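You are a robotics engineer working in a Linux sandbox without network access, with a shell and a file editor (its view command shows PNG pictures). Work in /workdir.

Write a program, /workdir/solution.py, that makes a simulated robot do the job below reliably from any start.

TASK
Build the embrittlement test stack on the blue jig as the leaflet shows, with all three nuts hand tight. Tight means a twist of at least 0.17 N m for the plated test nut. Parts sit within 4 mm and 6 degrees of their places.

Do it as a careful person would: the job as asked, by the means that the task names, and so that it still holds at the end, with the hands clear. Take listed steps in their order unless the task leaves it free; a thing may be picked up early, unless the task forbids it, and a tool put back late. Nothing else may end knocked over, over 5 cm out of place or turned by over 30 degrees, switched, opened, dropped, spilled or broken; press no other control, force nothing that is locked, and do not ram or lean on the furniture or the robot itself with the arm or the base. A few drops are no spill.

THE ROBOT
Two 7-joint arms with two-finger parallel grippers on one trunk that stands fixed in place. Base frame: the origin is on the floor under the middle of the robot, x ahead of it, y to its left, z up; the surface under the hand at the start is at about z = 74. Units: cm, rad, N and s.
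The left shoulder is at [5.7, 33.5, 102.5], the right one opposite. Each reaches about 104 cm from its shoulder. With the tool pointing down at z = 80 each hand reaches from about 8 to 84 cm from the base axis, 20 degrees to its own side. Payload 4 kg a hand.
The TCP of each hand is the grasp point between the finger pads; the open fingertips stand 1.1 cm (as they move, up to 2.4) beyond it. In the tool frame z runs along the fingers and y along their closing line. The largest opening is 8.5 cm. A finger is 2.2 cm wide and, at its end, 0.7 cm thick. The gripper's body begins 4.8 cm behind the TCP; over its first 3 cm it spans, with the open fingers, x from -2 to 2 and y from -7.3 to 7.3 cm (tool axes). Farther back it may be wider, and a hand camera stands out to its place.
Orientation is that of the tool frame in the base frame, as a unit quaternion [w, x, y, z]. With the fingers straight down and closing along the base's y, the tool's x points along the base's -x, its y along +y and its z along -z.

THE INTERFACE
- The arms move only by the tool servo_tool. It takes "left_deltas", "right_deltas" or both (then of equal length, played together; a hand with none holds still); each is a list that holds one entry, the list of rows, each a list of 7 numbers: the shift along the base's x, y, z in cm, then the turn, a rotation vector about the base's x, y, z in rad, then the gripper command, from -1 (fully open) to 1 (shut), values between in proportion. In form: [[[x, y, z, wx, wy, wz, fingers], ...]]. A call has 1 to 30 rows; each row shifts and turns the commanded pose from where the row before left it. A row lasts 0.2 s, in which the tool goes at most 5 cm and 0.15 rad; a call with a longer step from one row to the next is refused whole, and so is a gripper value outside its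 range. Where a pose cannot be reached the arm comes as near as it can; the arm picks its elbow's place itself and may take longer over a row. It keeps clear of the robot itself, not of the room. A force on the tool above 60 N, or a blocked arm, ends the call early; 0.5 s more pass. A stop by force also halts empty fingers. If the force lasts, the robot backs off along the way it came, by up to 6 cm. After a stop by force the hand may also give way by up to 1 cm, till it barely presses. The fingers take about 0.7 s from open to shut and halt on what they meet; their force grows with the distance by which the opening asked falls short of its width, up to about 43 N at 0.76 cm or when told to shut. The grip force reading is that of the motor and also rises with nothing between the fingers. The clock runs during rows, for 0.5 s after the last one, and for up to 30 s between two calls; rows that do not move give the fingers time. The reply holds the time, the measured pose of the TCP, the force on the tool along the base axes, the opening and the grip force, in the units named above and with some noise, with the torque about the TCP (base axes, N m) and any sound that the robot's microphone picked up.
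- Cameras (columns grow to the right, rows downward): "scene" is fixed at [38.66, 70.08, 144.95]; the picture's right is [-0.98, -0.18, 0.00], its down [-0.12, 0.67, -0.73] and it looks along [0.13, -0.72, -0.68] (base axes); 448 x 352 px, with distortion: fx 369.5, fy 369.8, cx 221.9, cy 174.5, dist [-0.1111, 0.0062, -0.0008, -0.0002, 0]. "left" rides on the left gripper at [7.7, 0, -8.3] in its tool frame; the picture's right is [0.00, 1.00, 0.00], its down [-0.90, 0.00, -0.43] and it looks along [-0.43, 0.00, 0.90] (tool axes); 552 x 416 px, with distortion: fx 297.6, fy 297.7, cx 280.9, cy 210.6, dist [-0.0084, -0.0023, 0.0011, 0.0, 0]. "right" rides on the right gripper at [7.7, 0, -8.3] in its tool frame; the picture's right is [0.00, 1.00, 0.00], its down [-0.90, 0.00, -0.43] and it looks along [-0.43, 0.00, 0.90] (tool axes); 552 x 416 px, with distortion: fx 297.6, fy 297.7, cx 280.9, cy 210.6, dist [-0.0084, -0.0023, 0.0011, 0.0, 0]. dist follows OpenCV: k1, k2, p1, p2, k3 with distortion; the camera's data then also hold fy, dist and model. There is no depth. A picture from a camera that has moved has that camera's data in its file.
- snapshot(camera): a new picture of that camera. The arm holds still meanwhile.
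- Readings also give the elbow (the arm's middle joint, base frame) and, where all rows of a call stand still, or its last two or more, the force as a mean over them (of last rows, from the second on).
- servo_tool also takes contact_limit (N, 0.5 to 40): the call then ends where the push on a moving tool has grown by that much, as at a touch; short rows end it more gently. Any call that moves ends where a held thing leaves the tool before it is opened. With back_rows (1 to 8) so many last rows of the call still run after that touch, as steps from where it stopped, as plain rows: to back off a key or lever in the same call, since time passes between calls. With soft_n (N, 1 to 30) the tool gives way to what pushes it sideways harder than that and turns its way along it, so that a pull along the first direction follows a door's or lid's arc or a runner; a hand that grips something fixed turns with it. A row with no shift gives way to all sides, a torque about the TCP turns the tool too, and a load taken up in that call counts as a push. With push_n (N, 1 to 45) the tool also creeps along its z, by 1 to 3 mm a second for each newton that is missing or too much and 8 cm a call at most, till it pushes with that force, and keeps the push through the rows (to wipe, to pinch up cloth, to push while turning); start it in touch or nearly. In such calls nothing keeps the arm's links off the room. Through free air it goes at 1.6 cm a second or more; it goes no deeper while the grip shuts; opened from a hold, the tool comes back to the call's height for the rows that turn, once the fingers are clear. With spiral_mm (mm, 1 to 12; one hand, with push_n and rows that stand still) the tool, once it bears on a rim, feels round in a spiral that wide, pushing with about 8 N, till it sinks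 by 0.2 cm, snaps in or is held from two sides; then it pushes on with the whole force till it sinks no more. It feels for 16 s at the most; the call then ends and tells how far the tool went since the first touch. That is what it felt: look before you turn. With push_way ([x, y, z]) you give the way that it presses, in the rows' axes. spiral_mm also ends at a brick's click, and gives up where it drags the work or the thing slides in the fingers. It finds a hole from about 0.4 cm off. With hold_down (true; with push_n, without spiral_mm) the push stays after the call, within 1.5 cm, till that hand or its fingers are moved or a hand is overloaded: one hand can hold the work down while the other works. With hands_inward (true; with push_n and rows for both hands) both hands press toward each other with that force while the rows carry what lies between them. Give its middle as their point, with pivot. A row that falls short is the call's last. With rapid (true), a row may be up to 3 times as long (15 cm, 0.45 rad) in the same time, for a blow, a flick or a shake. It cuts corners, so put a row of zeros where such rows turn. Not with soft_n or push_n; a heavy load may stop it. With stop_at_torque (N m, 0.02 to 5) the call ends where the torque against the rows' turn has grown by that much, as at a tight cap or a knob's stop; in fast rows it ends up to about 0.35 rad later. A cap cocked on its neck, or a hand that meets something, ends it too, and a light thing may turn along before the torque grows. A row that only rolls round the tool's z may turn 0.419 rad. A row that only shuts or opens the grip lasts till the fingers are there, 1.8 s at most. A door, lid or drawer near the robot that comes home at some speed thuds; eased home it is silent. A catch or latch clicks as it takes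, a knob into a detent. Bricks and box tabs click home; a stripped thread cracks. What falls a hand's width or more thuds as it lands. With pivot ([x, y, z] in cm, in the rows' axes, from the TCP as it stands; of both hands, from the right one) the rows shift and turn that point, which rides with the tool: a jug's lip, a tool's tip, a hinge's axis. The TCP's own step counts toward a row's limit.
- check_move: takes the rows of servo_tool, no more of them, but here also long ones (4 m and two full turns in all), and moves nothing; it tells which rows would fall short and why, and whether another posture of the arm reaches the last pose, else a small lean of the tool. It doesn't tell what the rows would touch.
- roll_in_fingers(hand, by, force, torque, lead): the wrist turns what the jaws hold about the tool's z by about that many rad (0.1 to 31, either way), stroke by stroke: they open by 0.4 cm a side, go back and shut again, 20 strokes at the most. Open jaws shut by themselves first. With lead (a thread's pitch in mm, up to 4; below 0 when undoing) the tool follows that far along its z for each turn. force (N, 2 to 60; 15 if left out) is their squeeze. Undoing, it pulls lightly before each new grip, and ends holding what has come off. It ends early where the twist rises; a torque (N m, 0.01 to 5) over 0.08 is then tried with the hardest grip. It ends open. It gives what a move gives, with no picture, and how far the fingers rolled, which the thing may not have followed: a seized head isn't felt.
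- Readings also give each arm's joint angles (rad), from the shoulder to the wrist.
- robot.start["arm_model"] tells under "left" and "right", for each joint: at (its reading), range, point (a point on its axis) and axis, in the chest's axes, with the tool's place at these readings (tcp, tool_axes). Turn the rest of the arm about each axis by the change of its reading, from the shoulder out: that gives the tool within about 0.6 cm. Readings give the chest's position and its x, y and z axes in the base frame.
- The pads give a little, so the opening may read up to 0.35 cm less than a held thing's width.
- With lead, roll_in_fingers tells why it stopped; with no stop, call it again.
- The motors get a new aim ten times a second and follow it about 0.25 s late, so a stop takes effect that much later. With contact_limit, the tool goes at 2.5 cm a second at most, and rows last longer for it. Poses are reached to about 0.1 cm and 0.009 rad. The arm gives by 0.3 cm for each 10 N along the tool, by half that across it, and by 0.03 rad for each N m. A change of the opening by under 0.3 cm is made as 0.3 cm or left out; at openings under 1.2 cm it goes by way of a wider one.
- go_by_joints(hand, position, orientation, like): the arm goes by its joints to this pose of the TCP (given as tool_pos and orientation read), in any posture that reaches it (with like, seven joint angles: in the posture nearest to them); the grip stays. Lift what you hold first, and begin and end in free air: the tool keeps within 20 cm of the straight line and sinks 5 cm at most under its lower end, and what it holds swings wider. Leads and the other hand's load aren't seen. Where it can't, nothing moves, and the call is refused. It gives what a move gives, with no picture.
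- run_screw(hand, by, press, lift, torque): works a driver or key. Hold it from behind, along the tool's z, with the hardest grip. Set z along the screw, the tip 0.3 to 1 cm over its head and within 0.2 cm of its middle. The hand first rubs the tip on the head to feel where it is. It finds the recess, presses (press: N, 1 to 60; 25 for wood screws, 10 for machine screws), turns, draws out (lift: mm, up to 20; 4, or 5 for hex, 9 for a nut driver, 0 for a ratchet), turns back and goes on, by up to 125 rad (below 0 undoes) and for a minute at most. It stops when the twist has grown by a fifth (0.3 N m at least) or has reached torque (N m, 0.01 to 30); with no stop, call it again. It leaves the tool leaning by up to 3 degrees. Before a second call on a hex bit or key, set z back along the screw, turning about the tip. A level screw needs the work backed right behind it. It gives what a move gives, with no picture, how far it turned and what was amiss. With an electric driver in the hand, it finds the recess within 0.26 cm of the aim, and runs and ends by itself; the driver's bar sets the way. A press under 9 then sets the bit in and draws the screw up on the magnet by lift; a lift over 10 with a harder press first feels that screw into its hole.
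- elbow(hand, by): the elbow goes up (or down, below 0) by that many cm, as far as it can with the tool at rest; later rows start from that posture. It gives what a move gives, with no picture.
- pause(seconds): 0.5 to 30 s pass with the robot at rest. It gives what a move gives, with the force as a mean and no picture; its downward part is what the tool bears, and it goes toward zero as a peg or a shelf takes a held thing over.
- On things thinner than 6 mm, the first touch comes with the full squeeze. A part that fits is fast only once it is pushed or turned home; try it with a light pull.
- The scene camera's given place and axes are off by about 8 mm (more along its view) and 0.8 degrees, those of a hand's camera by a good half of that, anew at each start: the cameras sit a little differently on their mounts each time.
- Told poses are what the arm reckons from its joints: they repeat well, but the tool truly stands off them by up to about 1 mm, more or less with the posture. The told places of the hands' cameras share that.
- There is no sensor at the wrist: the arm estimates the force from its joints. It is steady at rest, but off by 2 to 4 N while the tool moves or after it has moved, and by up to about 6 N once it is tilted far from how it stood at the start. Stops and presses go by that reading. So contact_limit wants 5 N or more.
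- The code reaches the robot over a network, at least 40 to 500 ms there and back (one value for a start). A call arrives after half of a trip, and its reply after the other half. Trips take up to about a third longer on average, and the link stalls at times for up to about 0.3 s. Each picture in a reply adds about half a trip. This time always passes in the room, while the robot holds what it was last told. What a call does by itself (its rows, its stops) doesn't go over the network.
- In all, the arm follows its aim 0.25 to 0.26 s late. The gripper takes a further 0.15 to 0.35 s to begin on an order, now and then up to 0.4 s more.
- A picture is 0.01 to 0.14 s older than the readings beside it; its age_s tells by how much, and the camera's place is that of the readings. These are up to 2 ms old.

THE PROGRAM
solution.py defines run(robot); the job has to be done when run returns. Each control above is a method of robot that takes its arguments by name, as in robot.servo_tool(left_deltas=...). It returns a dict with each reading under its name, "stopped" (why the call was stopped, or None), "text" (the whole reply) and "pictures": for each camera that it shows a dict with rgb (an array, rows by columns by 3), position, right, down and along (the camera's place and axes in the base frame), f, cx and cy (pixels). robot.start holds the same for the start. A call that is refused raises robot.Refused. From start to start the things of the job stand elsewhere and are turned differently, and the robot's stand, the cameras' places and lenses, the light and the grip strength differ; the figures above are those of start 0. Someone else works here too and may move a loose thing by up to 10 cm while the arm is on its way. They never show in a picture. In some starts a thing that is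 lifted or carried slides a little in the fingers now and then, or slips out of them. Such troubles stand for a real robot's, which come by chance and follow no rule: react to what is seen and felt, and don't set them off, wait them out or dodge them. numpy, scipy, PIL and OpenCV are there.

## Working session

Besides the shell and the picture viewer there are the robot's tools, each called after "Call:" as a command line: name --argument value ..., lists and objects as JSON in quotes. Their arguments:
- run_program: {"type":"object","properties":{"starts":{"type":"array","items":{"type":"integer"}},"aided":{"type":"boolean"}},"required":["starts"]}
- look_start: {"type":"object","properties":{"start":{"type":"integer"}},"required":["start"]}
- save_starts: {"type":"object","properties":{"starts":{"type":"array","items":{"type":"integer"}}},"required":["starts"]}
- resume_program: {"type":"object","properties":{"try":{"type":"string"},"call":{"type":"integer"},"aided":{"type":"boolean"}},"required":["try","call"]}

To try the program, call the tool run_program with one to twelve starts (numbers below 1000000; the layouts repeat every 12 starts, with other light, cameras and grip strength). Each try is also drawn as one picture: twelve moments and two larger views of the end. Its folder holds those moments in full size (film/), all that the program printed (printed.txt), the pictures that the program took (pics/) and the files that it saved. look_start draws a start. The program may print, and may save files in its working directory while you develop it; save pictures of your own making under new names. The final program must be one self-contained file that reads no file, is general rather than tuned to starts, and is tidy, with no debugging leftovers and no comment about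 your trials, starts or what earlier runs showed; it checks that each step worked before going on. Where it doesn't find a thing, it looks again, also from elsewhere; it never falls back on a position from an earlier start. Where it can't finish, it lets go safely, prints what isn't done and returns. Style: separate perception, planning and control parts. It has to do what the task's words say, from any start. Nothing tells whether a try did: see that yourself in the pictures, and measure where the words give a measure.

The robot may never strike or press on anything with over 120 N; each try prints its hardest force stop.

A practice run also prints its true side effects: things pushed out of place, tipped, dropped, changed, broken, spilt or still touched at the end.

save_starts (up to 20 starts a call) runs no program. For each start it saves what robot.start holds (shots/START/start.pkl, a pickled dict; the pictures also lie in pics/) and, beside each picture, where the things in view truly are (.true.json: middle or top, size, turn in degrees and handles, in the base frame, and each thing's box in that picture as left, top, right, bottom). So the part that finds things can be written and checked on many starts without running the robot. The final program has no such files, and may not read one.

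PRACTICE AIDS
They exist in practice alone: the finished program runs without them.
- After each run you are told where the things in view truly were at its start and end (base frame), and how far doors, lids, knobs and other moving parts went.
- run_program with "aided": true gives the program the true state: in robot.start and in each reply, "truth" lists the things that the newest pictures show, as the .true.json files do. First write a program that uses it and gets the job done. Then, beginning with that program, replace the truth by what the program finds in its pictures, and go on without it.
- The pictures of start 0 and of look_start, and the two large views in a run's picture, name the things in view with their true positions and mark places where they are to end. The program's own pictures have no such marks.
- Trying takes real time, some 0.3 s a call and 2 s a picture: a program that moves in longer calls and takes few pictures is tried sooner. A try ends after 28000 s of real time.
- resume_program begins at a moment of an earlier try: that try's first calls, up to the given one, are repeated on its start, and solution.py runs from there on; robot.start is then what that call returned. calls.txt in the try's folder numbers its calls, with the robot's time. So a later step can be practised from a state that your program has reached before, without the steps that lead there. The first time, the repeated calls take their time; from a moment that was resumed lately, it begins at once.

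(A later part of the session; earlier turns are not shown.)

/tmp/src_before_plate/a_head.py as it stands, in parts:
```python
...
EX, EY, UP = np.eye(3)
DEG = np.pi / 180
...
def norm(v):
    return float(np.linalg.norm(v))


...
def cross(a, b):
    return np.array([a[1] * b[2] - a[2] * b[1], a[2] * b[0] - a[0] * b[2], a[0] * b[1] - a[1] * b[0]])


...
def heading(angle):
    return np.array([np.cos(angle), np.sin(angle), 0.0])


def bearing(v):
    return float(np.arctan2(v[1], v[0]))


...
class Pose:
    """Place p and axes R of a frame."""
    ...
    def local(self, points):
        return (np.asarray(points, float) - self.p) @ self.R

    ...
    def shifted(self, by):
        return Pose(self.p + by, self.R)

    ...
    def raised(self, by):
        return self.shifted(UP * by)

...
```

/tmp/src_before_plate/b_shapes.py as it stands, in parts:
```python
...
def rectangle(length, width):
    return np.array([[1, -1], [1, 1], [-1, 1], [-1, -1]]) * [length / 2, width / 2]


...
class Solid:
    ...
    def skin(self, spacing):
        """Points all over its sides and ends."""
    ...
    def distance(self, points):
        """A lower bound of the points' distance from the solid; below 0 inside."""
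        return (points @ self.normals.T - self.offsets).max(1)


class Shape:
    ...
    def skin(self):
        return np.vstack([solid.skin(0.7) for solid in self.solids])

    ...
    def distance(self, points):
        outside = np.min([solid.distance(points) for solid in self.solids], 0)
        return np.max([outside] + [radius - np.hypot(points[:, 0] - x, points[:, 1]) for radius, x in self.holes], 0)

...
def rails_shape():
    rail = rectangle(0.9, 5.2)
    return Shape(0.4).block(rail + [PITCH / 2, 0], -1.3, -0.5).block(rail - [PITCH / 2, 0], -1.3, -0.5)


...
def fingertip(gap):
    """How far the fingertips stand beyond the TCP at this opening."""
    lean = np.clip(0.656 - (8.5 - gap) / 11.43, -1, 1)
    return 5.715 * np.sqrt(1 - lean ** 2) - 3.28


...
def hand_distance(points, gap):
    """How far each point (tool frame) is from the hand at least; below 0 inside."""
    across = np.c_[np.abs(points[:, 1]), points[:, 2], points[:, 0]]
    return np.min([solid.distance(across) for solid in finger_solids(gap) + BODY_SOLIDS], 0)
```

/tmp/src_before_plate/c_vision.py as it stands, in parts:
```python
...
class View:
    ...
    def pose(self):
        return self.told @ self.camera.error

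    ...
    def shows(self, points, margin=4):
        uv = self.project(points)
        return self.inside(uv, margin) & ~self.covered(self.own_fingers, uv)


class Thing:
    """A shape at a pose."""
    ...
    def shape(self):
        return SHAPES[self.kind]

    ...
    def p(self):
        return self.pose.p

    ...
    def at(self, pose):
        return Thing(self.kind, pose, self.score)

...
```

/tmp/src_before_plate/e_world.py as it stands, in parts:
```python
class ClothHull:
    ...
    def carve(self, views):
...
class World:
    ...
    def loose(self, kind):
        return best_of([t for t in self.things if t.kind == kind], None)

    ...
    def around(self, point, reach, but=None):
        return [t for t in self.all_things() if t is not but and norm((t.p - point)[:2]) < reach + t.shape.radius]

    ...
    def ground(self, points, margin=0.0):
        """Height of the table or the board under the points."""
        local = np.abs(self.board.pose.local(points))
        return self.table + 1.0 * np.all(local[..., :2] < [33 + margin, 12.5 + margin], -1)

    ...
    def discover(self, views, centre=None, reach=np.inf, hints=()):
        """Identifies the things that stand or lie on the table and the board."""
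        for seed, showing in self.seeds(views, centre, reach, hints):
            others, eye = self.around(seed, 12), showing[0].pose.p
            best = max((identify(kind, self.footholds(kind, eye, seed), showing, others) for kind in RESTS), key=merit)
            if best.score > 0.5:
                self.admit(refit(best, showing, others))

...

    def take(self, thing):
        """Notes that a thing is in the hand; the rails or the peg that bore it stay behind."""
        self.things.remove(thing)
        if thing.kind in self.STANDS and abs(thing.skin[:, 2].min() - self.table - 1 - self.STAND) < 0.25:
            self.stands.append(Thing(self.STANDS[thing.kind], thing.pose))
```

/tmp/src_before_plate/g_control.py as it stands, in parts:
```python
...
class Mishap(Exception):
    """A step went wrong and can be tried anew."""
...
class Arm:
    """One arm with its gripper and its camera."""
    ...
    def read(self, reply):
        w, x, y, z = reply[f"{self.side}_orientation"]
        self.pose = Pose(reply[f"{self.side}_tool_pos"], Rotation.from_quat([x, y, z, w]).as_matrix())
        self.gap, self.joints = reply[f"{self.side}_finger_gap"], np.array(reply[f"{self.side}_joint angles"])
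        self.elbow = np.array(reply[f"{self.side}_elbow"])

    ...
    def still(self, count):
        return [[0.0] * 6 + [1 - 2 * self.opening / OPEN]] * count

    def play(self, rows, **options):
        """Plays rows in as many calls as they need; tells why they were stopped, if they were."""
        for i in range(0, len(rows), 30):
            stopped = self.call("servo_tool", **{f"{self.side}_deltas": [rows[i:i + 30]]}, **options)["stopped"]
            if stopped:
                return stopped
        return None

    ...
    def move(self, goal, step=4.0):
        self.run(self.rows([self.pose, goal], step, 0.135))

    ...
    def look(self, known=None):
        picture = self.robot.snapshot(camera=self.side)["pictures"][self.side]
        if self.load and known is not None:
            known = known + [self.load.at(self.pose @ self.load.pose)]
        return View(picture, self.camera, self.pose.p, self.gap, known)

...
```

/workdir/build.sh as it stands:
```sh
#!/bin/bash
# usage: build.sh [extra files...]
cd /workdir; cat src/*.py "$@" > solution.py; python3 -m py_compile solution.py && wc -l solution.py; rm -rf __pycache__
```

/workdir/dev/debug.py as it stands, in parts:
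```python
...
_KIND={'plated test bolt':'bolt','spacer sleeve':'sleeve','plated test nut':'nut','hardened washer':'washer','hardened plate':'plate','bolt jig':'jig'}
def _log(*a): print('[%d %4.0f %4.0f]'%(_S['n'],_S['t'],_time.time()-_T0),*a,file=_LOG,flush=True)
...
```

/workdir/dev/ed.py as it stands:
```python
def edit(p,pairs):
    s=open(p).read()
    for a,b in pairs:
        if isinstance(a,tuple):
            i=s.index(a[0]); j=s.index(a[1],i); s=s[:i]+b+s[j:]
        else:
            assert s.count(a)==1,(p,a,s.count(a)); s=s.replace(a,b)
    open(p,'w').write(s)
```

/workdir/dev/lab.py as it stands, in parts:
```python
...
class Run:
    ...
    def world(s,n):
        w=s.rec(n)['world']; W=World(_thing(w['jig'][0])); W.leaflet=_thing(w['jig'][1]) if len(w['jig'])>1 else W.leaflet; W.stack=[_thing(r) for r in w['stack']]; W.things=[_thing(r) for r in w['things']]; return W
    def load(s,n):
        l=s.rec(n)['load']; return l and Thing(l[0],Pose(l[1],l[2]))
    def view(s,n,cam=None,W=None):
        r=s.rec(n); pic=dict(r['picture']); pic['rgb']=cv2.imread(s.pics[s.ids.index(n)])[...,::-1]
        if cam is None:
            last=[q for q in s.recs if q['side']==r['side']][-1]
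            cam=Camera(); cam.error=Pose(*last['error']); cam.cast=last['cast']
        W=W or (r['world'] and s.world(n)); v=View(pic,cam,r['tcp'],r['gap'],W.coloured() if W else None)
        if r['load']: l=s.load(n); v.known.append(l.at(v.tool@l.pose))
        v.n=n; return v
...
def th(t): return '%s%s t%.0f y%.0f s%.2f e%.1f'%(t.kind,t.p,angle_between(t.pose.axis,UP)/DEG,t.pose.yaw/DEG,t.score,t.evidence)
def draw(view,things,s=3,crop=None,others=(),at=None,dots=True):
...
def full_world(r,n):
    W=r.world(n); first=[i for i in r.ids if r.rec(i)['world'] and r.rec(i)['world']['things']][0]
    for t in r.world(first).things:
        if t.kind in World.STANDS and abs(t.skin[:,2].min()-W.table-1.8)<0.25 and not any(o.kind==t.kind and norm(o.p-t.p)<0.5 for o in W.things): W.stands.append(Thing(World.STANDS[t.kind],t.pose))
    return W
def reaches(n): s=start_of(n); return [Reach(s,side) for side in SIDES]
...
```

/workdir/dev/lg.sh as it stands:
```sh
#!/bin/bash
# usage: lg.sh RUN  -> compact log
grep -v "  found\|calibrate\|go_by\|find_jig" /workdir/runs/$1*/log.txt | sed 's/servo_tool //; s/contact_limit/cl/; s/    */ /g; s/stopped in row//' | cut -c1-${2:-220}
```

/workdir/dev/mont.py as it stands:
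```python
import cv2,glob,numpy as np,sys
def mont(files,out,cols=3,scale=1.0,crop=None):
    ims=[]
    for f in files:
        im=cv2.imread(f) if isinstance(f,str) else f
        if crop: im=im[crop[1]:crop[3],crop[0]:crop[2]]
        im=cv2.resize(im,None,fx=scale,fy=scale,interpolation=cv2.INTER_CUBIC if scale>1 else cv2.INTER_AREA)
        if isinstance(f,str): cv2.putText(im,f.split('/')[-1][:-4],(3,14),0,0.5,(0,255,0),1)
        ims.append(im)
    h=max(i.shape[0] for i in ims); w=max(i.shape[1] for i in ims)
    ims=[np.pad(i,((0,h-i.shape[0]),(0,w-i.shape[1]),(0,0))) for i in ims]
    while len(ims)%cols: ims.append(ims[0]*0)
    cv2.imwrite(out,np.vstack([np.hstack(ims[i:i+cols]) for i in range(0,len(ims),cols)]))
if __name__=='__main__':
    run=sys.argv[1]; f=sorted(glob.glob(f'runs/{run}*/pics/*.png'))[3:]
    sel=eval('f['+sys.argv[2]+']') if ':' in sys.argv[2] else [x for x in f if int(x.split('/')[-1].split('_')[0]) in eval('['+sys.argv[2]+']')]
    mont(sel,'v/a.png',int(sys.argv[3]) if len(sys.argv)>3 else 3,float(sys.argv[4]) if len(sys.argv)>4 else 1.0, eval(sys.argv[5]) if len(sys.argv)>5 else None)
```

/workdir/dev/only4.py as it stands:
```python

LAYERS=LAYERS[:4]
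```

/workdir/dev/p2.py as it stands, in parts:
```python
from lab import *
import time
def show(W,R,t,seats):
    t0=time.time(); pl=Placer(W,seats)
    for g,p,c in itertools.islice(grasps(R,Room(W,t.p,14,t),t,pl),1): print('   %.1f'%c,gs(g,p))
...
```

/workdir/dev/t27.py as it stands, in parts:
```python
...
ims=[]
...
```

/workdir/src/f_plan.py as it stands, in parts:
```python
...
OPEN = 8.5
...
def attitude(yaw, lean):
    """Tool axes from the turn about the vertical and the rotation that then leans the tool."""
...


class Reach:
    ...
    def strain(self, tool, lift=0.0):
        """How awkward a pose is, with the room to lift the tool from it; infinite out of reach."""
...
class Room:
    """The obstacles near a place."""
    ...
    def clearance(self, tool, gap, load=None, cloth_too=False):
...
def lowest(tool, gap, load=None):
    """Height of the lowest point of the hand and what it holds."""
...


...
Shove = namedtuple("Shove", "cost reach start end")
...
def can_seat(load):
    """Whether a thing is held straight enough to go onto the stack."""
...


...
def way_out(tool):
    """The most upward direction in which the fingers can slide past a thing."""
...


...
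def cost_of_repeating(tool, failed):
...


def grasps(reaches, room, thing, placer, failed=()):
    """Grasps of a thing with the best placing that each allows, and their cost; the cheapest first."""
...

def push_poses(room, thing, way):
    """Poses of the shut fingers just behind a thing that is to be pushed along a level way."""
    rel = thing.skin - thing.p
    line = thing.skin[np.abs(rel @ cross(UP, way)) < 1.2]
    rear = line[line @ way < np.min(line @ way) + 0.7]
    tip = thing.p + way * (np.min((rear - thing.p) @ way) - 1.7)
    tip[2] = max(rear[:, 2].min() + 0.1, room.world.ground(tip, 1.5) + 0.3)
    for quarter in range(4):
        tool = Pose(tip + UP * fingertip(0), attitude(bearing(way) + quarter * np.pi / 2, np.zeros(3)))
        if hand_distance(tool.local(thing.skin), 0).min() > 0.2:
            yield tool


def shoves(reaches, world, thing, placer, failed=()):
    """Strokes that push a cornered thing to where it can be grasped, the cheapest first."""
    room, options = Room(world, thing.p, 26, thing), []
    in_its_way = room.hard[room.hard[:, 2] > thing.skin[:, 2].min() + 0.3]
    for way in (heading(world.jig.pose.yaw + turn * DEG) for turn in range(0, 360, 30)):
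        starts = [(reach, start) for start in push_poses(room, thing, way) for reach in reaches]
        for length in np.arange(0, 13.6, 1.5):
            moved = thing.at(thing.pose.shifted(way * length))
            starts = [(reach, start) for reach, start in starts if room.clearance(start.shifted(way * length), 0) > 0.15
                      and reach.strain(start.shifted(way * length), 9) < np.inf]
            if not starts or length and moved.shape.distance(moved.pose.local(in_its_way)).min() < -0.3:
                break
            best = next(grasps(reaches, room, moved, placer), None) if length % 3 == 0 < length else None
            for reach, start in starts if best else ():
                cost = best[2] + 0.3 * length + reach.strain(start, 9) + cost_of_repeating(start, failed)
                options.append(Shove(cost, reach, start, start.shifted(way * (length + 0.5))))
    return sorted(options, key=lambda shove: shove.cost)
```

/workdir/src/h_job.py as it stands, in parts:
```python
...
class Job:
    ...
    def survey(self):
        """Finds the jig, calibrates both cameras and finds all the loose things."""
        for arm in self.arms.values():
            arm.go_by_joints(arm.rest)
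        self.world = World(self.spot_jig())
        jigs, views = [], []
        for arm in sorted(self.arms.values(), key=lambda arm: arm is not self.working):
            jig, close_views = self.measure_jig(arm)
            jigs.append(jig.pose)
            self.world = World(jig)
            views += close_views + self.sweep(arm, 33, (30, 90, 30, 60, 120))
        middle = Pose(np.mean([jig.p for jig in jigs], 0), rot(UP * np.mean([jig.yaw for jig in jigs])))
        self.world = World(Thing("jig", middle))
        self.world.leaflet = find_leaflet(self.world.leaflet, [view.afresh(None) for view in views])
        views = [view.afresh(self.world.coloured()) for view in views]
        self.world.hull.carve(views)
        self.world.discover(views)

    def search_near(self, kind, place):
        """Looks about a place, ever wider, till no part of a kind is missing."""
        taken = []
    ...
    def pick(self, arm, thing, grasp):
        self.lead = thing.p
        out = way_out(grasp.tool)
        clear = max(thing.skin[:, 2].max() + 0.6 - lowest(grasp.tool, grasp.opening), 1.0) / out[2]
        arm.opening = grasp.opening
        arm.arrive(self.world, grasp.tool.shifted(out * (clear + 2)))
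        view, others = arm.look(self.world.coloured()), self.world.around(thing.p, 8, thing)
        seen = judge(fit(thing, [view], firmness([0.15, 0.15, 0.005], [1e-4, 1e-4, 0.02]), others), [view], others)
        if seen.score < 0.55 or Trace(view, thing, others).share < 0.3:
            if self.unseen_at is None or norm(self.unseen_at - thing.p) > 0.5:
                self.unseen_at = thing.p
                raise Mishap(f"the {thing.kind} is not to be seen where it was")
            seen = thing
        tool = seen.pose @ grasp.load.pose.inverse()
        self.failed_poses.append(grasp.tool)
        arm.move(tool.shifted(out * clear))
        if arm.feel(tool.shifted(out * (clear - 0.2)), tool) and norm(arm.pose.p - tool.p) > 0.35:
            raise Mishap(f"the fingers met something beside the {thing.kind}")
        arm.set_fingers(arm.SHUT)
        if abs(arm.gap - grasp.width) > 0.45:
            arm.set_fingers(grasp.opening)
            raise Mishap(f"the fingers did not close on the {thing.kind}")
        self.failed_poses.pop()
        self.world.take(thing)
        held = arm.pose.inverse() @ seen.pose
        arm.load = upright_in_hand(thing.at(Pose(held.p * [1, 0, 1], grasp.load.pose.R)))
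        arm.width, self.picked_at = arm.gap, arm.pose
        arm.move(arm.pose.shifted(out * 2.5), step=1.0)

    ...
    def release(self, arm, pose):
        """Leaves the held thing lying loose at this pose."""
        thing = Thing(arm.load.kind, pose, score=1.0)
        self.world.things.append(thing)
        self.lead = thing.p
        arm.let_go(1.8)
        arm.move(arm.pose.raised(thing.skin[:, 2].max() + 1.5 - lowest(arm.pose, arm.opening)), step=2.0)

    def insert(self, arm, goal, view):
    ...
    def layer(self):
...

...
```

```bash
cd /workdir && python3 - <<'EOF'
exec(open('dev/ed.py').read())
edit('src/f_plan.py',[
(('def push_poses','def shoves'),'''def push_poses(room, thing, way):
    """Poses of the shut fingers just behind a thing that is to be pushed along a level way."""
    across = cross(UP, way)
    line = thing.skin[np.abs((thing.skin - thing.p) @ across) < 1.2]
    rear = line[line @ way < np.min(line @ way) + 0.7]
    tip = thing.p + way * np.min((rear - thing.p) @ way)
    tip[2] = max(rear[:, 2].min() + 0.1, room.world.ground(tip, 3.0) + 0.3)
    for quarter, aside in itertools.product(range(4), (0, -0.5, 0.5)):
        tool = Pose(tip + aside * across + fingertip(0) * UP, attitude(bearing(way) + quarter * np.pi / 2, np.zeros(3)))
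        behind = (tool.shifted(-way * back) for back in np.arange(1.5, 4.5, 0.3))
        yield from itertools.islice((t for t in behind if hand_distance(t.local(thing.skin), 0).min() > 0.4), 1)


'''),
])
EOF
cd dev && cat > p3.py <<'EOF'
from p2 import *
for name,n in (('015_start30',480),('015_start33',507)):
    r=Run(name); n=max(i for i in r.ids if i<=n); W=full_world(r,n); R=reaches(int(name.split('start')[1])); t=W.loose('plate')[0]
    room=Room(W,t.p,26,t); iw=room.hard[room.hard[:,2]>t.skin[:,2].min()+0.3]
    print(th(t),t.skin[:,2].min(),[th(s) for s in W.stands])
    for turn in (0,180):
        way=heading(W.jig.pose.yaw+turn*DEG); st=list(push_poses(room,t,way))
        for L in np.arange(0,13.6,1.5):
            m=t.at(t.pose.shifted(way*L)); d=m.shape.distance(m.pose.local(iw)); print(turn,L,'%.2f'%d.min(),iw[d.argmin()],np.array([room.clearance(s.shifted(way*L),0) for s in st]))
EOF
python3 p3.py
```

```text
plate[61.4   7.77 75.88] t5 y85 s1.01 e24.0 74.73074902728246 ['rails[64.52 -4.98 76.21] t0 y90 s0.00 e0.0', 'rails[64.53 15.06 76.21] t0 y90 s0.00 e0.0']
0 0.0 0.01 [61.91 11.88 75.71] [0.42 0.44 0.42 0.42 0.42 0.42 0.42 0.44 0.42 0.42 0.42 0.42]
0 1.5 0.10 [62.59 -1.78 75.71] [0.42 0.44 0.61 0.78 0.78 0.78 0.42 0.44 0.61 0.78 0.78 0.78]
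0 3.0 -0.49 [61.94 -2.22 75.31] [0.59 0.59 0.42 1.02 1.02 1.02 0.59 0.59 0.42 1.02 1.02 1.02]
0 4.5 -0.34 [62.59 -1.78 75.31] [0.42 0.21 0.42 0.42 0.42 0.42 0.42 0.21 0.42 0.42 0.42 0.42]
0 6.0 -0.38 [62.59 -1.78 75.71] [0.42 0.05 0.42 0.42 0.42 0.42 0.42 0.05 0.42 0.42 0.42 0.42]
0 7.5 -0.50 [61.94 -1.77 75.71] [0.45 0.05 0.85 1.22 1.2  1.2  0.45 0.05 0.85 1.22 1.2  1.2 ]
0 9.0 -0.50 [61.91 -8.17 75.31] [0.45 0.07 0.85 1.32 1.2  1.2  0.45 0.07 0.85 1.32 1.2  1.2 ]
0 10.5 -0.35 [62.56 -8.18 75.31] [0.45 0.06 0.85 1.32 1.2  1.2  0.45 0.06 0.85 1.32 1.2  1.2 ]
0 12.0 -0.43 [62.56 -7.28 75.71] [0.45 0.06 0.85 1.32 1.2  1.2  0.45 0.06 0.85 1.32 1.2  1.2 ]
0 13.5 -0.49 [61.91 -7.72 75.71] [0.45 0.06 0.85 1.32 1.2  1.2  0.45 0.06 0.85 1.32 1.2  1.2 ]
180 0.0 0.01 [61.91 11.88 75.71] [-0.4  -0.27 -0.48 -0.29 -0.29 -0.04 -0.4  -0.27 -0.48 -0.29 -0.29 -0.04]
180 1.5 -0.11 [61.91 11.88 75.71] [-0.09  0.24 -0.49  0.28  0.28  0.54 -0.09  0.24 -0.49  0.28  0.28  0.54]
180 3.0 -0.24 [61.91 11.88 75.71] [-0.09  0.33 -0.49  1.32  0.98  0.82 -0.09  0.33 -0.49  1.06  0.98  0.82]
180 4.5 -0.34 [62.96 12.05 75.71] [ 0.07  0.39 -0.04  1.32  0.98  0.82  0.07  0.39 -0.04  1.06  0.98  0.82]
180 6.0 -0.49 [61.91 11.88 75.71] [-0.09  0.34 -0.49  1.32  0.98  0.82 -0.09  0.34 -0.49  1.06  0.98  0.82]
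180 7.5 -0.47 [62.57 12.77 75.71] [-0.09  0.34 -0.49  1.32  0.98  0.82 -0.09  0.34 -0.49  1.06  0.98  0.82]
180 9.0 -0.34 [62.57 12.77 75.71] [-0.09  0.34 -0.31  1.32  0.98  0.82 -0.09  0.34 -0.31  1.06  0.98  0.82]
180 10.5 -0.42 [61.91 11.88 75.31] [-0.08  0.33 -0.3   1.32  0.98  0.82 -0.08  0.33 -0.3   1.06  0.98  0.82]
180 12.0 -0.49 [61.94 17.83 75.71] [-0.09  0.33 -0.49  0.69  0.69  0.43 -0.09  0.33 -0.49  0.69  0.69  0.43]
180 13.5 -0.43 [62.59 18.27 75.71] [-0.45 -0.31 -0.49 -0.31 -0.31 -0.09 -0.45 -0.31 -0.49 -0.31 -0.31 -0.09]
plate[60.21 10.68 75.35] t1 y91 s1.04 e28.7 74.76801541248163 ['rails[64.55 -5.02 76.25] t0 y90 s0.00 e0.0', 'rails[64.49 15.09 76.23] t0 y90 s0.00 e0.0']
0 0.0 -0.30 [61.89 11.89 75.33] [0.62 1.02 0.92 0.88 1.08 0.88 0.62 1.02 0.92 0.88 1.08 0.88]
0 1.5 -0.27 [61.89 11.89 75.33] [0.58 1.02 0.15 0.58 1.08 0.08 0.58 1.02 0.15 0.58 1.08 0.08]
0 3.0 -0.23 [61.89 11.89 75.33] [0.58 0.91 0.15 0.58 1.01 0.08 0.58 0.91 0.15 0.58 1.01 0.08]
0 4.5 -0.20 [61.89 11.89 75.33] [0.78 0.43 0.48 0.58 0.63 0.5  0.78 0.43 0.48 0.58 0.63 0.5 ]
0 6.0 -0.41 [61.95 -2.27 75.35] [0.57 0.37 0.42 0.58 0.63 0.44 0.57 0.37 0.42 0.58 0.63 0.44]
0 7.5 -0.39 [61.95 -2.72 75.35] [-0.61 -0.67 -0.21  0.55  0.55  0.08 -0.61 -0.67 -0.21  0.55  0.55  0.08]
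0 9.0 -0.36 [61.95 -2.72 75.35] [-1.05 -1.45 -0.66  0.3   0.3   0.08 -1.05 -1.45 -0.66  0.3   0.3   0.08]
0 10.5 -0.32 [61.95 -2.72 75.35] [-1.05 -1.27 -0.66  0.3   0.3   0.61 -1.05 -1.27 -0.66  0.3   0.3   0.61]
0 12.0 -0.39 [61.96 -8.22 75.35] [-0.19 -0.19 -0.29  0.3   0.3   0.61 -0.19 -0.19 -0.29  0.3   0.3   0.61]
0 13.5 -0.36 [61.96 -8.22 75.35] [-0.89 -1.   -0.49  0.3   0.3   0.61 -0.89 -1.   -0.49  0.3   0.3   0.61]
180 0.0 -0.30 [61.89 11.89 75.33] [-0.88 -0.48 -0.99  0.3   0.61  0.3  -0.88 -0.48 -0.99  0.3   0.61  0.3 ]
180 1.5 -0.33 [61.89 11.89 75.33] [-0.23 -0.32 -0.23  0.3   0.61  0.3  -0.23 -0.32 -0.23  0.3   0.61  0.3 ]
180 3.0 -0.36 [61.89 11.89 75.33] [-1.05 -0.65 -1.28  0.3   0.61  0.3  -1.05 -0.65 -1.28  0.3   0.61  0.3 ]
180 4.5 -0.39 [61.89 11.89 75.33] [-1.05 -0.65 -1.45  0.3   0.61  0.3  -1.05 -0.65 -1.45  0.3   0.61  0.3 ]
180 6.0 -0.42 [61.89 11.89 75.33] [-0.6  -0.21 -0.63  0.3   0.61  0.3  -0.6  -0.21 -0.63  0.3   0.61  0.3 ]
180 7.5 -0.45 [61.89 11.89 75.33] [-0.59 -0.48 -0.73  0.3   0.61  0.3  -0.59 -0.48 -0.73  0.3   0.61  0.3 ]
180 9.0 -0.47 [61.89 12.79 75.33] [-1.05 -0.66 -1.45  0.3   0.46  0.3  -1.05 -0.66 -1.45  0.3   0.46  0.3 ]
180 10.5 -0.40 [61.89 17.39 75.33] [-1.04 -0.66 -1.29  0.3   0.08  0.3  -1.04 -0.66 -1.29  0.3   0.08  0.3 ]
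180 12.0 -0.43 [61.89 17.39 75.33] [-0.13  0.15 -0.13  0.58  0.08  0.63 -0.13  0.15 -0.13  0.58  0.08  0.63]
180 13.5 -0.46 [61.89 17.39 75.33] [0.66 0.96 0.43 0.91 0.91 0.63 0.66 0.96 0.43 0.91 0.91 0.63]
```

```bash
cd /workdir/dev && cat > p4.py <<'EOF'
from lab import *
r=Run('015_start33'); ims=[]
for n in (413,419,423,427):
    n=max(i for i in r.ids if i<=n); W=full_world(r,n); v=r.view(n)
    for s in W.stands[:1]:
        if v.shows(s.p[None],60)[0]: ims.append(draw(v,[s],s=4,crop=70))
r=Run('015_start24')
for n in (388,390,394,396):
    n=max(i for i in r.ids if i<=n); W=full_world(r,n); v=r.view(n)
    for s in W.stands:
        if v.shows(s.p[None],70)[0]: ims.append(draw(v,[s],s=4,crop=70))
mont(ims[:6],'/workdir/v/a.png',3)
EOF
python3 p4.py
```

```text
(no output)
```

View /workdir/v/a.png

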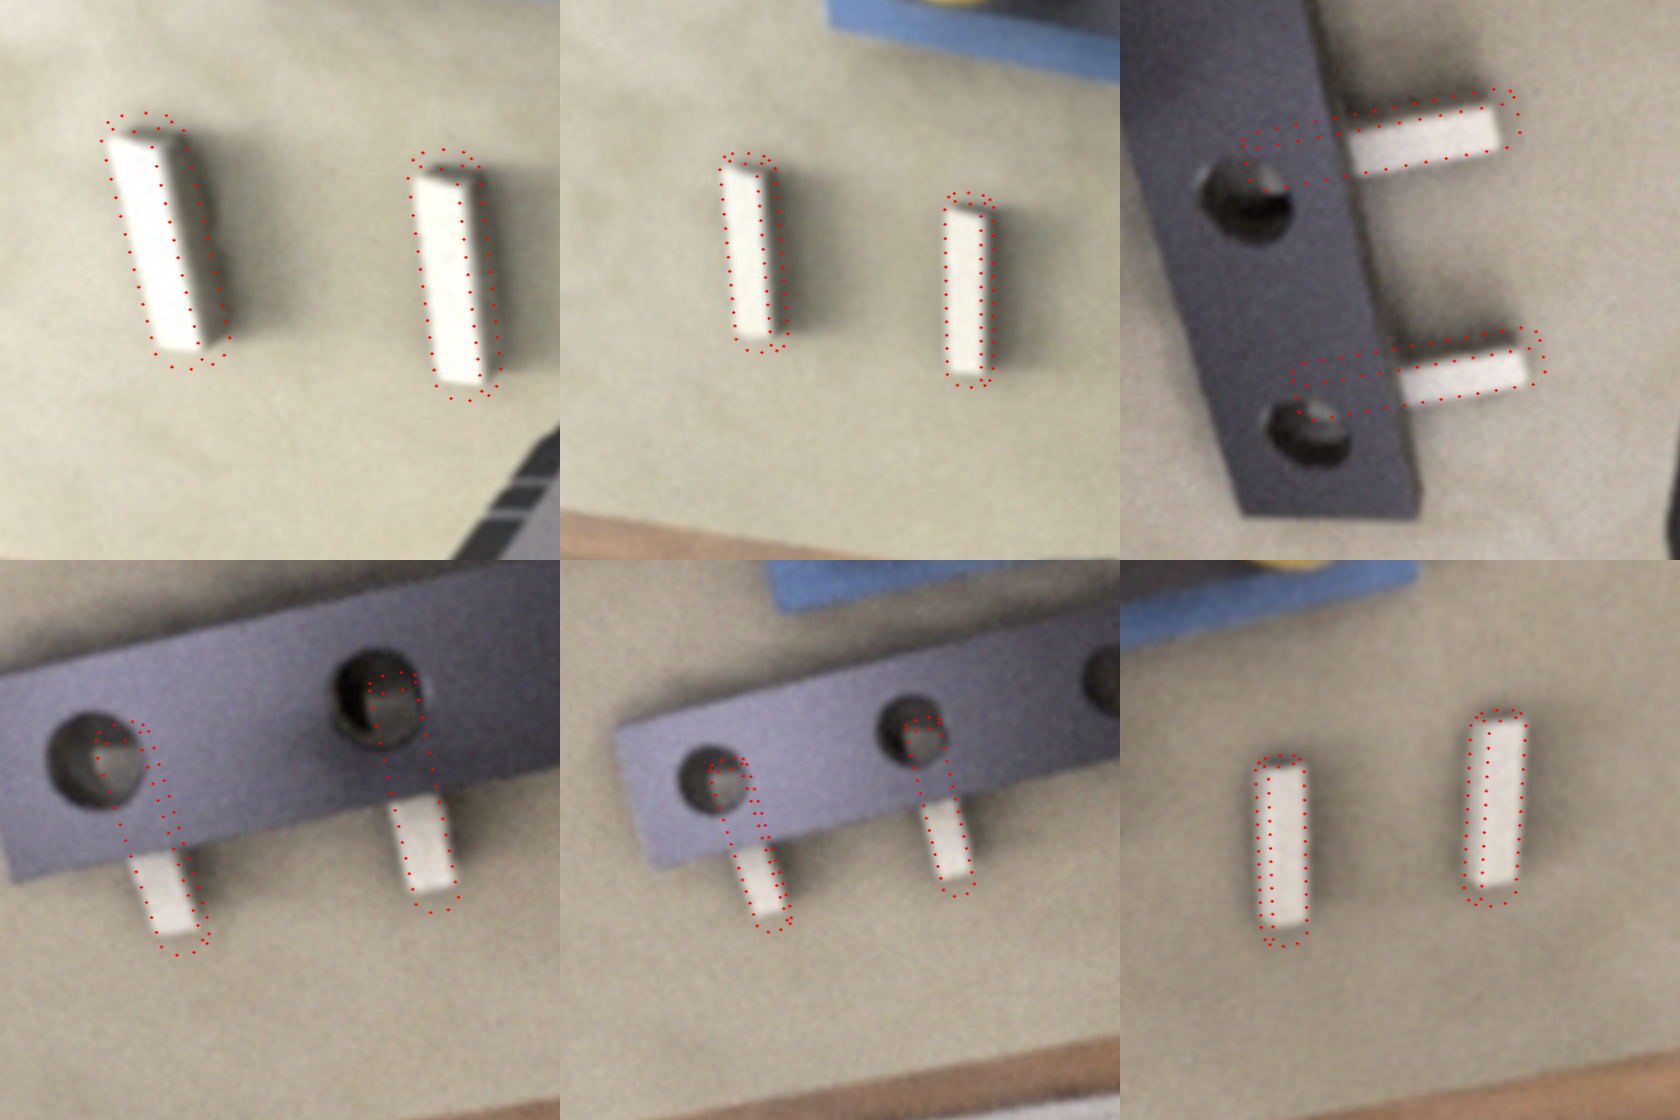

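```bash
cd /workdir && python3 - <<'EOF'
exec(open('dev/ed.py').read())
edit('src/b_shapes.py',[("rail = rectangle(0.9, 5.2)","rail = rectangle(1.0, 4.4)")])
edit('src/e_world.py',[
(('    def take(self, thing)','            self.stands.append'),'''    def note_stands(self):
        """Notes the rails and pegs under the things that are kept on them."""
        for thing in self.things:
            kind, height = self.STANDS.get(thing.kind), thing.skin[:, 2].min() - self.table - 1
            known = any(t.kind == kind and norm(t.p - thing.p) < thing.shape.radius + 2 for t in self.stands)
            if kind and not known and abs(height - self.STAND) < 0.25 and thing.score > 0.8:
    '''),
("self.stands.append(Thing(self.STANDS[thing.kind], thing.pose))","self.stands.append(Thing(kind, thing.pose))"),
])
edit('src/h_job.py',[
("        self.world.take(thing)\n","        self.world.note_stands()\n        self.world.things.remove(thing)\n"),
("        self.world.hull.carve(views)\n        self.world.discover(views)\n\n","        self.world.hull.carve(views)\n        self.world.discover(views)\n        self.world.note_stands()\n\n"),
])
edit('src/f_plan.py',[
(('    room, options = Room(world, thing.p, 26','    return sorted(options'),'''    def sinks_into(things):
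        return any(moved.shape.distance(moved.pose.local(t.skin)).min() < -0.3 for t in things)

    room, others, options = Room(world, thing.p, 26, thing), world.around(thing.p, 22, thing), []
    for way in (heading(world.jig.pose.yaw + turn * DEG) for turn in range(0, 360, 30)):
        starts, drag = [(reach, start) for start in push_poses(room, thing, way) for reach in reaches], 0.0
        for length in np.arange(0, 13.6, 1.5):
            moved = thing.at(thing.pose.shifted(way * length))
            starts = [(reach, start) for reach, start in starts if room.clearance(start.shifted(way * length), 0) > 0.2
                      and reach.strain(start.shifted(way * length), 9) < np.inf]
            if not starts or length and sinks_into(others):
                break
            drag += 0.4 + sinks_into(world.stands)
            best = next(grasps(reaches, room, moved, placer), None) if length % 3 == 0 < length else None
            for reach, start in starts if best else ():
                cost = best[2] + drag + reach.strain(start, 9) + cost_of_repeating(start, failed)
                cost += norm(cross(way, (start.p - thing.p) * [1, 1, 0]))
                options.append(Shove(cost, reach, start, start.shifted(way * (length + 0.5))))
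'''),
])
EOF
tail -12 src/e_world.py; cd dev; python3 p2.py
```

```text
        self.things = [t for t in self.things if t.kind != part.kind or norm(t.p - part.p) > 1.5]
        self.stack.append(part.at(Pose(seat.p, part.pose.R)))

    def note_stands(self):
        """Notes the rails and pegs under the things that are kept on them."""
        for thing in self.things:
            kind, height = self.STANDS.get(thing.kind), thing.skin[:, 2].min() - self.table - 1
            known = any(t.kind == kind and norm(t.p - thing.p) < thing.shape.radius + 2 for t in self.stands)
            if kind and not known and abs(height - self.STAND) < 0.25 and thing.score > 0.8:
                self.stands.append(Thing(kind, thing.pose))


015_start24 plate[ 66.89 -12.49  75.84] t16 y92 s0.97 e25.4 [ 7.48  7.46 -0.37] ['rails', 'rails']
   7.2 right tcp[ 66.48 -16.92  77.92] lean 16 spin 110 open 5.8 load [4.4  0.   2.18] seat
  0.3s
   shove 8.1 right [70.63 -5.99 78.42] [-1.75 -3.03  0.  ] spin 53
   shove 8.3 right [66.88 -2.84 77.71] [ 0.01 -6.5   0.  ] spin 117
  3.0s
015_start25 plate[66.46  2.24 75.99] t17 y91 s1.02 e25.8 [-7.21  6.99 -0.28] ['rails', 'rails']
   7.7 right tcp[65.78  6.63 78.04] lean 17 spin 136 open 5.8 load [-4.4  -0.    2.12] seat
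  0.4s
   shove 5.7 right [66.5  -7.36 77.68] [-0.03  6.5   0.  ] spin 203
   shove 5.8 right [66.5  -7.36 77.68] [-0.03  6.5   0.  ] spin 23
  6.0s
015_start23 plate[61.87  2.51 76.19] t20 y88 s1.02 e22.7 [-7.53  7.45 -0.08] ['rails', 'rails']
   7.4 right tcp[61.32  6.95 78.13] lean 20 spin 148 open 5.8 load [-4.4   0.    2.12] seat
  0.5s
   shove 5.4 right [61.86 -7.14 78.11] [0.  6.5 0. ] spin 115
   shove 5.6 right [61.86 -7.14 78.11] [0.  6.5 0. ] spin 205
  3.9s
015_start30 plate[61.4   7.77 75.88] t5 y85 s1.01 e24.0 [-2.71  6.92 -0.35] ['rails', 'rails']
   7.6 left tcp[61.77 12.14 78.06] lean 0 spin 106 open 4.7 load [4.38 0.   2.2 ] seat
  1.0s
   shove 8.3 left [60.87 -1.63 77.65] [0.01 3.5  0.  ] spin 33
   shove 8.4 right [60.87 -1.63 77.65] [0.01 3.5  0.  ] spin 30
  9.5s
015_start33 plate[60.21 10.68 75.35] t1 y91 s1.04 e28.7 [-5.68  5.71 -0.91] ['rails', 'rails']
   17.3 left tcp[60.07 16.58 77.6 ] lean 23 spin 130 open 5.8 load [ 6.31  0.   -0.19] table
  1.1s
   shove 4.7 left [60.21  1.35 77.68] [ 0.  12.5  0. ] spin 31
   shove 4.8 right [60.21  1.35 77.68] [0.  9.5 0. ] spin 33
  10.5s
flat 0 5.6
  1.5s
   shove 7.2 left [60.1  -4.6  77.68] [ 0.  12.5  0. ] spin 35
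   shove 7.5 right [60.1  -4.6  77.68] [ 0.  12.5  0. ] spin 28
  13.3s
flat 0 -5.6
  1.2s
   shove 4.3 left [48.9  -4.6  77.68] [ 0.  12.5  0. ] spin 42
   shove 4.3 right [48.9  -4.6  77.68] [ 0.  12.5  0. ] spin 34
  10.3s
flat 2 5.6
  1.6s
   shove 5.7 left [60.1  12.6  77.68] [ -0.  -12.5   0. ] spin 201
   shove 5.9 left [60.1  12.6  77.68] [ -0.  -12.5   0. ] spin 21
  14.1s
flat 2 -5.6
  1.2s
   shove 7.0 left [48.9  -6.6  77.68] [ 0.  12.5  0. ] spin 43
   shove 7.1 right [48.9  -6.6  77.68] [ 0.  12.5  0. ] spin 32
  11.4s
flat -4 5.6
  1.5s
   shove 4.3 left [60.1  -0.6  77.68] [ 0.  12.5  0. ] spin 32
   shove 4.4 right [60.1  -0.6  77.68] [ 0.  12.5  0. ] spin 31
  13.4s
flat -4 -5.6
  1.2s
   shove 4.5 right [48.9  -0.6  77.68] [0.  9.5 0. ] spin 38
   shove 4.5 left [48.9  -0.6  77.68] [0.  9.5 0. ] spin 38
  10.4s
edge 0 5 90
  0.5s
   shove 16.0 left [59.5  -5.2  77.68] [0.  9.5 0. ] spin 36
   shove 16.2 right [59.5  -5.2  77.68] [0.  9.5 0. ] spin 28
  7.5s
edge 3 4.6 -65
  0.2s
   shove 18.9 left [59.6  12.2  77.68] [-0.  -9.5  0. ] spin 202
   shove 19.1 left [59.6  12.2  77.68] [-0.  -9.5  0. ] spin 22
  3.2s
edge 0 -4.5 65
  0.4s
   shove 19.0 left [49.5  -5.2  77.68] [ 0.  12.5  0. ] spin 42
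   shove 19.1 right [49.5  -5.2  77.68] [ 0.  12.5  0. ] spin 33
  6.4s
edge 4 -12 90
   12.8 left tcp[42.5  1.  78.7] lean 0 spin 132 open 2.8 load [0.   0.   2.73] table
  0.3s
   shove 14.0 left [42.5  -9.2  76.68] [0.  3.5 0. ] spin 49
   shove 14.0 right [42.5  11.2  76.68] [-0.  -3.5  0. ] spin 51
  18.7s
```

```bash
cd /workdir && python3 - <<'EOF'
exec(open('dev/ed.py').read())
edit('src/f_plan.py',[
(('            best = next(grasps(reaches, room, moved','                options.append(Shove'),'''            if length % 3 == 0 < length:
                *_, outlook = next(grasps(reaches, room, moved, placer), [40 - length])
                for reach, start in starts:
                    cost = outlook + drag + reach.strain(start, 9) + cost_of_repeating(start, failed)
                    cost += norm(cross(way, (start.p - thing.p) * [1, 1, 0]))
    '''),
])
edit('src/h_job.py',[
('''        arm.move(arm.pose.raised(thing.skin[:, 2].max() + 1.5 - lowest(arm.pose, arm.opening)), step=2.0)
''','''        out, rise = way_out(arm.pose), thing.skin[:, 2].max() + 1.5 - lowest(arm.pose, arm.opening)
        arm.move(arm.pose.shifted(out * rise / out[2]), step=2.0)
'''),
])
EOF
cat > dev/inject2.py <<'EOF'

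# ---- dev: repeated forced drops near the jig ----
_INJ={'n':Counter(),'f':None,'rng':None}
_ocarry=Job.carry
def _carry(j,arm,seats,spoilt):
    if _INJ['rng'] is None: _INJ['rng']=np.random.default_rng(int(abs(arm.robot.start['left_tool_pos'][0]*1000+arm.robot.start['right_tool_pos'][1]*77777))+INJ_SEED)
    L=j.layer()
    if seats and _INJ['n'][L.name]<INJ_COUNT.get(L.kind,0) and can_seat(arm.load):
        _INJ['n'][L.name]+=1; _INJ['f']=j.world.jig.p
    return _ocarry(j,arm,seats,spoilt)
Job.carry=_carry
_orun=Arm.run
def _arun(arm,rows):
    if _INJ['f'] is not None and arm.load:
        jig,_INJ['f']=_INJ['f'],None
        rows=[[x/2 for x in r[:6]]+r[6:] for r in rows for _ in range(2)] if 0 else rows
        P=arm.pose.p+np.cumsum(np.array(rows)[:,:3],0); near=np.nonzero(np.linalg.norm((P-jig)[:,:2],axis=1)<INJ_NEAR)[0]
        i=int(_INJ['rng'].choice(list(near)+[len(rows)]))+1; _log('INJECT',arm.load.kind,'row',i,'of',len(rows))
        load,arm.load=arm.load,None
        rows=(rows+arm.still(4)); o=1-2*(arm.gap+1.5)/OPEN; a=max(i-1,0)
        rows=rows[:a]+[r[:6]+[o] for r in rows[a:a+3]]+[[0.]*6+[o]]*2
        if len(rows)>25: arm.play(rows[:-25])
        arm.play(rows[-25:]); arm.play([[0,0,1.5,0,0,0,o]]*2+arm.still(4)); arm.lost_at=arm.pose(load.p)
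        arm.look(); _log('LANDED',[(t['centre'],t['tilt'],t['yaw']) for t in _S['truth'] if _KIND.get(t['name'])==load.kind],'jig',jig)
        raise Mishap(f'INJECTED drop of {load.kind}')
    return _orun(arm,rows)
Arm.run=_arun
INJ_SEED=1; INJ_COUNT={'plate':3}; INJ_NEAR=11
EOF
sed -n '/^def push_poses/,$p' src/f_plan.py; cd dev; python3 p3.py >/dev/null; python3 mkstate.py 015_start33 415; cd ..;  ./build.sh dev/debug.py dev/state.py dev/only4.py; sed -n 413,416p runs/015_start33/calls.txt
```

```text
def push_poses(room, thing, way):
    """Poses of the shut fingers just behind a thing that is to be pushed along a level way."""
    across = cross(UP, way)
    line = thing.skin[np.abs((thing.skin - thing.p) @ across) < 1.2]
    rear = line[line @ way < np.min(line @ way) + 0.7]
    tip = thing.p + way * np.min((rear - thing.p) @ way)
    tip[2] = max(rear[:, 2].min() + 0.1, room.world.ground(tip, 3.0) + 0.3)
    for quarter, aside in itertools.product(range(4), (0, -0.5, 0.5)):
        tool = Pose(tip + aside * across + fingertip(0) * UP, attitude(bearing(way) + quarter * np.pi / 2, np.zeros(3)))
        behind = (tool.shifted(-way * back) for back in np.arange(1.5, 4.5, 0.3))
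        yield from itertools.islice((t for t in behind if hand_distance(t.local(thing.skin), 0).min() > 0.4), 1)


def shoves(reaches, world, thing, placer, failed=()):
    """Strokes that push a cornered thing to where it can be grasped, the cheapest first."""
    def sinks_into(things):
        return any(moved.shape.distance(moved.pose.local(t.skin)).min() < -0.3 for t in things)

    room, others, options = Room(world, thing.p, 26, thing), world.around(thing.p, 22, thing), []
    for way in (heading(world.jig.pose.yaw + turn * DEG) for turn in range(0, 360, 30)):
        starts, drag = [(reach, start) for start in push_poses(room, thing, way) for reach in reaches], 0.0
        for length in np.arange(0, 13.6, 1.5):
            moved = thing.at(thing.pose.shifted(way * length))
            starts = [(reach, start) for reach, start in starts if room.clearance(start.shifted(way * length), 0) > 0.2
                      and reach.strain(start.shifted(way * length), 9) < np.inf]
            if not starts or length and sinks_into(others):
                break
            drag += 0.4 + sinks_into(world.stands)
            if length % 3 == 0 < length:
                *_, outlook = next(grasps(reaches, room, moved, placer), [40 - length])
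                for reach, start in starts:
                    cost = outlook + drag + reach.strain(start, 9) + cost_of_repeating(start, failed)
                    cost += norm(cross(way, (start.p - thing.p) * [1, 1, 0]))
                    options.append(Shove(cost, reach, start, start.shifted(way * (length + 0.5))))
    return sorted(options, key=lambda shove: shove.cost)


view 415 side left ['nut[ 64.47 -26.36  75.72] t0 y30 s0.82 e5.7', 'nut[ 50.18 -29.66  74.71] t0 y-2 s1.01 e8.1', 'washer[ 53.02 -17.09  75.99] t0 y0 s1.07 e9.6', 'ring[52.96 33.58 74.58] t3 y0 s1.26 e3.0', 'nut[ 70.31 -25.85  75.72] t0 y18 s0.80 e5.1', 'washer[ 52.88 -23.3   75.67] t26 y-62 s0.73 e4.1', 'washer[ 53.03 -10.59  75.95] t0 y0 s1.16 e8.7', 'ring[52.98 33.46 75.48] t0 y0 s1.14 e14.0', 'ring[53.03 20.55 75.35] t2 y-0 s1.18 e14.5', 'ring[53.05 26.95 75.45] t0 y-0 s1.12 e12.9'] 7
2236 solution.py
413 804.6 s snapshot
414 808.3 s servo_tool
415 808.5 s snapshot
416 814.2 s servo_tool
```

Call:
resume_program --try "runs/015_start33" --call 415 --aided true

```text
start 33: the program ran to its end; ended at 901 s after 43 calls; force stops 0; side effects: none; picture: runs/017_start33/film.png
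truly, at the start (base frame, cm): hardened plate middle [64.5, 15.0, 76.3], turned -90.0 degrees; hardened plate middle [64.5, -5.0, 76.3], turned -90.0 degrees; plated test bolt middle [49.3, 42.4, 77.7], turned 97.0 degrees; spacer sleeve middle [69.7, 37.6, 76.2], turned 110.0 degrees; hardened washer middle [53.0, -10.5, 76.0], turned -90.0 degrees; plated test bolt middle [60.9, 32.4, 78.7], turned -64.0 degrees; spacer sleeve middle [53.0, 37.6, 76.2], turned 176.0 degrees; hardened washer middle [53.0, -17.0, 76.0], turned -90.0 degrees; plated test bolt middle [70.9, 18.2, 78.7], turned -46.0 degrees; spacer sleeve middle [75.2, 31.8, 75.8], turned -141.0 degrees; hardened washer middle [53.0, -23.5, 76.0], turned -90.0 degrees; plated test nut middle [70.3, -25.8, 75.7], turned -40.0 degrees; plated test nut middle [50.2, -29.6, 74.7], turned 117.0 degrees; plated test nut middle [64.5, -26.4, 75.7], turned -150.0 degrees; bolt jig middle [54.5, 5.0, 76.3], turned -90.0 degrees; blue t-shirt middle [61.3, 52.2, 78.4], its own corners (two of the hem, then the upper outer ends) [[62.0, 42.8, 74.3], [59.4, 53.2, 74.2], [74.1, 44.1, 75.2], [55.3, 45.3, 74.1]], the middle of its top edge [64.4, 63.2, 74.5], 12% lying open
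truly, at the end (base frame, cm): hardened plate middle [54.6, 4.9, 81.8], turned -90.0 degrees; hardened plate middle [54.5, 5.0, 78.3], turned -90.0 degrees; plated test bolt middle [54.5, -0.5, 80.5], turned 29.0 degrees; spacer sleeve middle [54.5, -0.5, 80.0], turned 64.0 degrees; hardened washer middle [53.0, -10.5, 76.0], turned -90.0 degrees; plated test bolt middle [54.5, 5.0, 80.5], turned -150.0 degrees; hardened washer middle [53.0, -17.0, 76.0], turned -90.0 degrees; plated test bolt middle [54.5, 10.5, 80.5], turned -31.0 degrees; hardened washer middle [53.0, -23.5, 76.0], turned -90.0 degrees; plated test nut middle [70.3, -25.8, 75.7], turned -40.0 degrees; plated test nut middle [50.2, -29.6, 74.7], turned 117.0 degrees; plated test nut middle [64.5, -26.4, 75.7], turned -150.0 degrees; yellow duster middle [56.7, -43.9, 75.8], its own corners [[60.4, -36.7, 74.1], [64.5, -48.1, 74.1], [59.3, -51.4, 75.6], [48.5, -44.9, 74.1]], 23% lying open; blue t-shirt middle [61.3, 52.2, 78.4], its own corners (two of the hem, then the upper outer ends) [[62.0, 42.8, 74.3], [59.4, 53.2, 74.2], [74.1, 44.1, 75.2], [55.3, 45.3, 74.1]], the middle of its top edge [64.4, 63.2, 74.5], 12% lying open
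The stack is built and its three nuts are tight.
calls 43 sim 901.3 real 752 cpu 20 MB 229
```

```bash
cd /workdir && dev/lg.sh 017 260; ./build.sh dev/debug.py dev/inject2.py dev/only4.py
```

```text
[10  826  644] sweep left (33, (120, 30), 0) [2, 4, 6, 8, 10]
[10  826  650] find_fallen plate [2, 4, 6, 8, 10] ['plate[60.2  10.72 75.46] t0 y91 s0.91 e16.8']
[14  838  659] examine [60.2  10.72 75.46] ('plate',) [12, 14] ['plate[60.22 10.67 75.45] t0 y91 s0.89 e19.6 err[ 0.02 -0.03 -0.05] tilt 0 yaw -88.0']
[14  838  660] NO GRASP plate[60.22 10.67 75.45] t0 y91 s0.89 e19.6
[17  856  681] {'cl': 8.0} [60.25, 1.02, 77.74] gap 0.0 F [-0.9, -3.2, 0.3]  
[18  862  698] {'cl': 14.0} [60.27, 11.33, 77.82] gap 0.0 F [0.2, -6.4, -0.2]  
[19  864  704] {'cl': 14.0} [60.28, 13.44, 77.79] gap 0.0 F [-0.6, -5.8, 0.7]  
[21  867  711] SHOVE True plate[60.28 22.57 75.45] t0 y91 s0.89 e19.6 err[ 0.08  0.77 -0.05] tilt 0 yaw -90.0
[25  873  716] examine [60.28 22.57 75.45] ('plate',) [23, 25] ['plate[60.21 21.76 75.44] t0 y90 s0.92 e20.4 err[ 0.01 -0.04 -0.06] tilt 0 yaw -90.0']
[26  873  717] grasp left plate[60.21 21.76 75.44] t0 y90 s0.92 e20.4 tcp [60.21 21.76 77.32] lean 0 spin 102 open 5.8 w 4.0 slack 17.6 seat cost 0.6
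[30  880  721] {'cl': 8.0} [60.13, 21.8, 77.3] gap 5.85 F [-1.0, -2.3, 1.9]  
[32  883  728] picked gap 4.0 load [-0.03 -0. 1.93] err[-0.04  0.01 -0.09] tilt 0 yaw -90.0
[35  886  735] in_hand 35 d [-0.1 0.01  0.  ] rot [ 0.01  0.32 -0.14] s0.99 err[ 0.01  0.17 -0.04] tilt 1 yaw -90.0
[35  886  735] present seat [54.5 5. 81.72] lean 0
[35  886  735] shift [0. 0.04 0.  ] err[ 0. 0.03 -0.03] tilt 0 yaw -90.0
[37  891  743] {'cl': 8.0} [54.61, 4.92, 83.68] gap 4.0 F [-1.5, -1.7, 0.1]  13 (left hand): TOUCH 
[37  891  743] insert True off [0.1  0.07 0.03] err[-0.1 0.1  -0.08] tilt 0 yaw -90.0
[41  896  748] in_seat [41] ('d', array([0.1 , 0.08, 0.01]), 's1.09') err[-0.1 0.1  -0.08] tilt 0 yaw -90.0
[43  901  752] end
2251 solution.py
```

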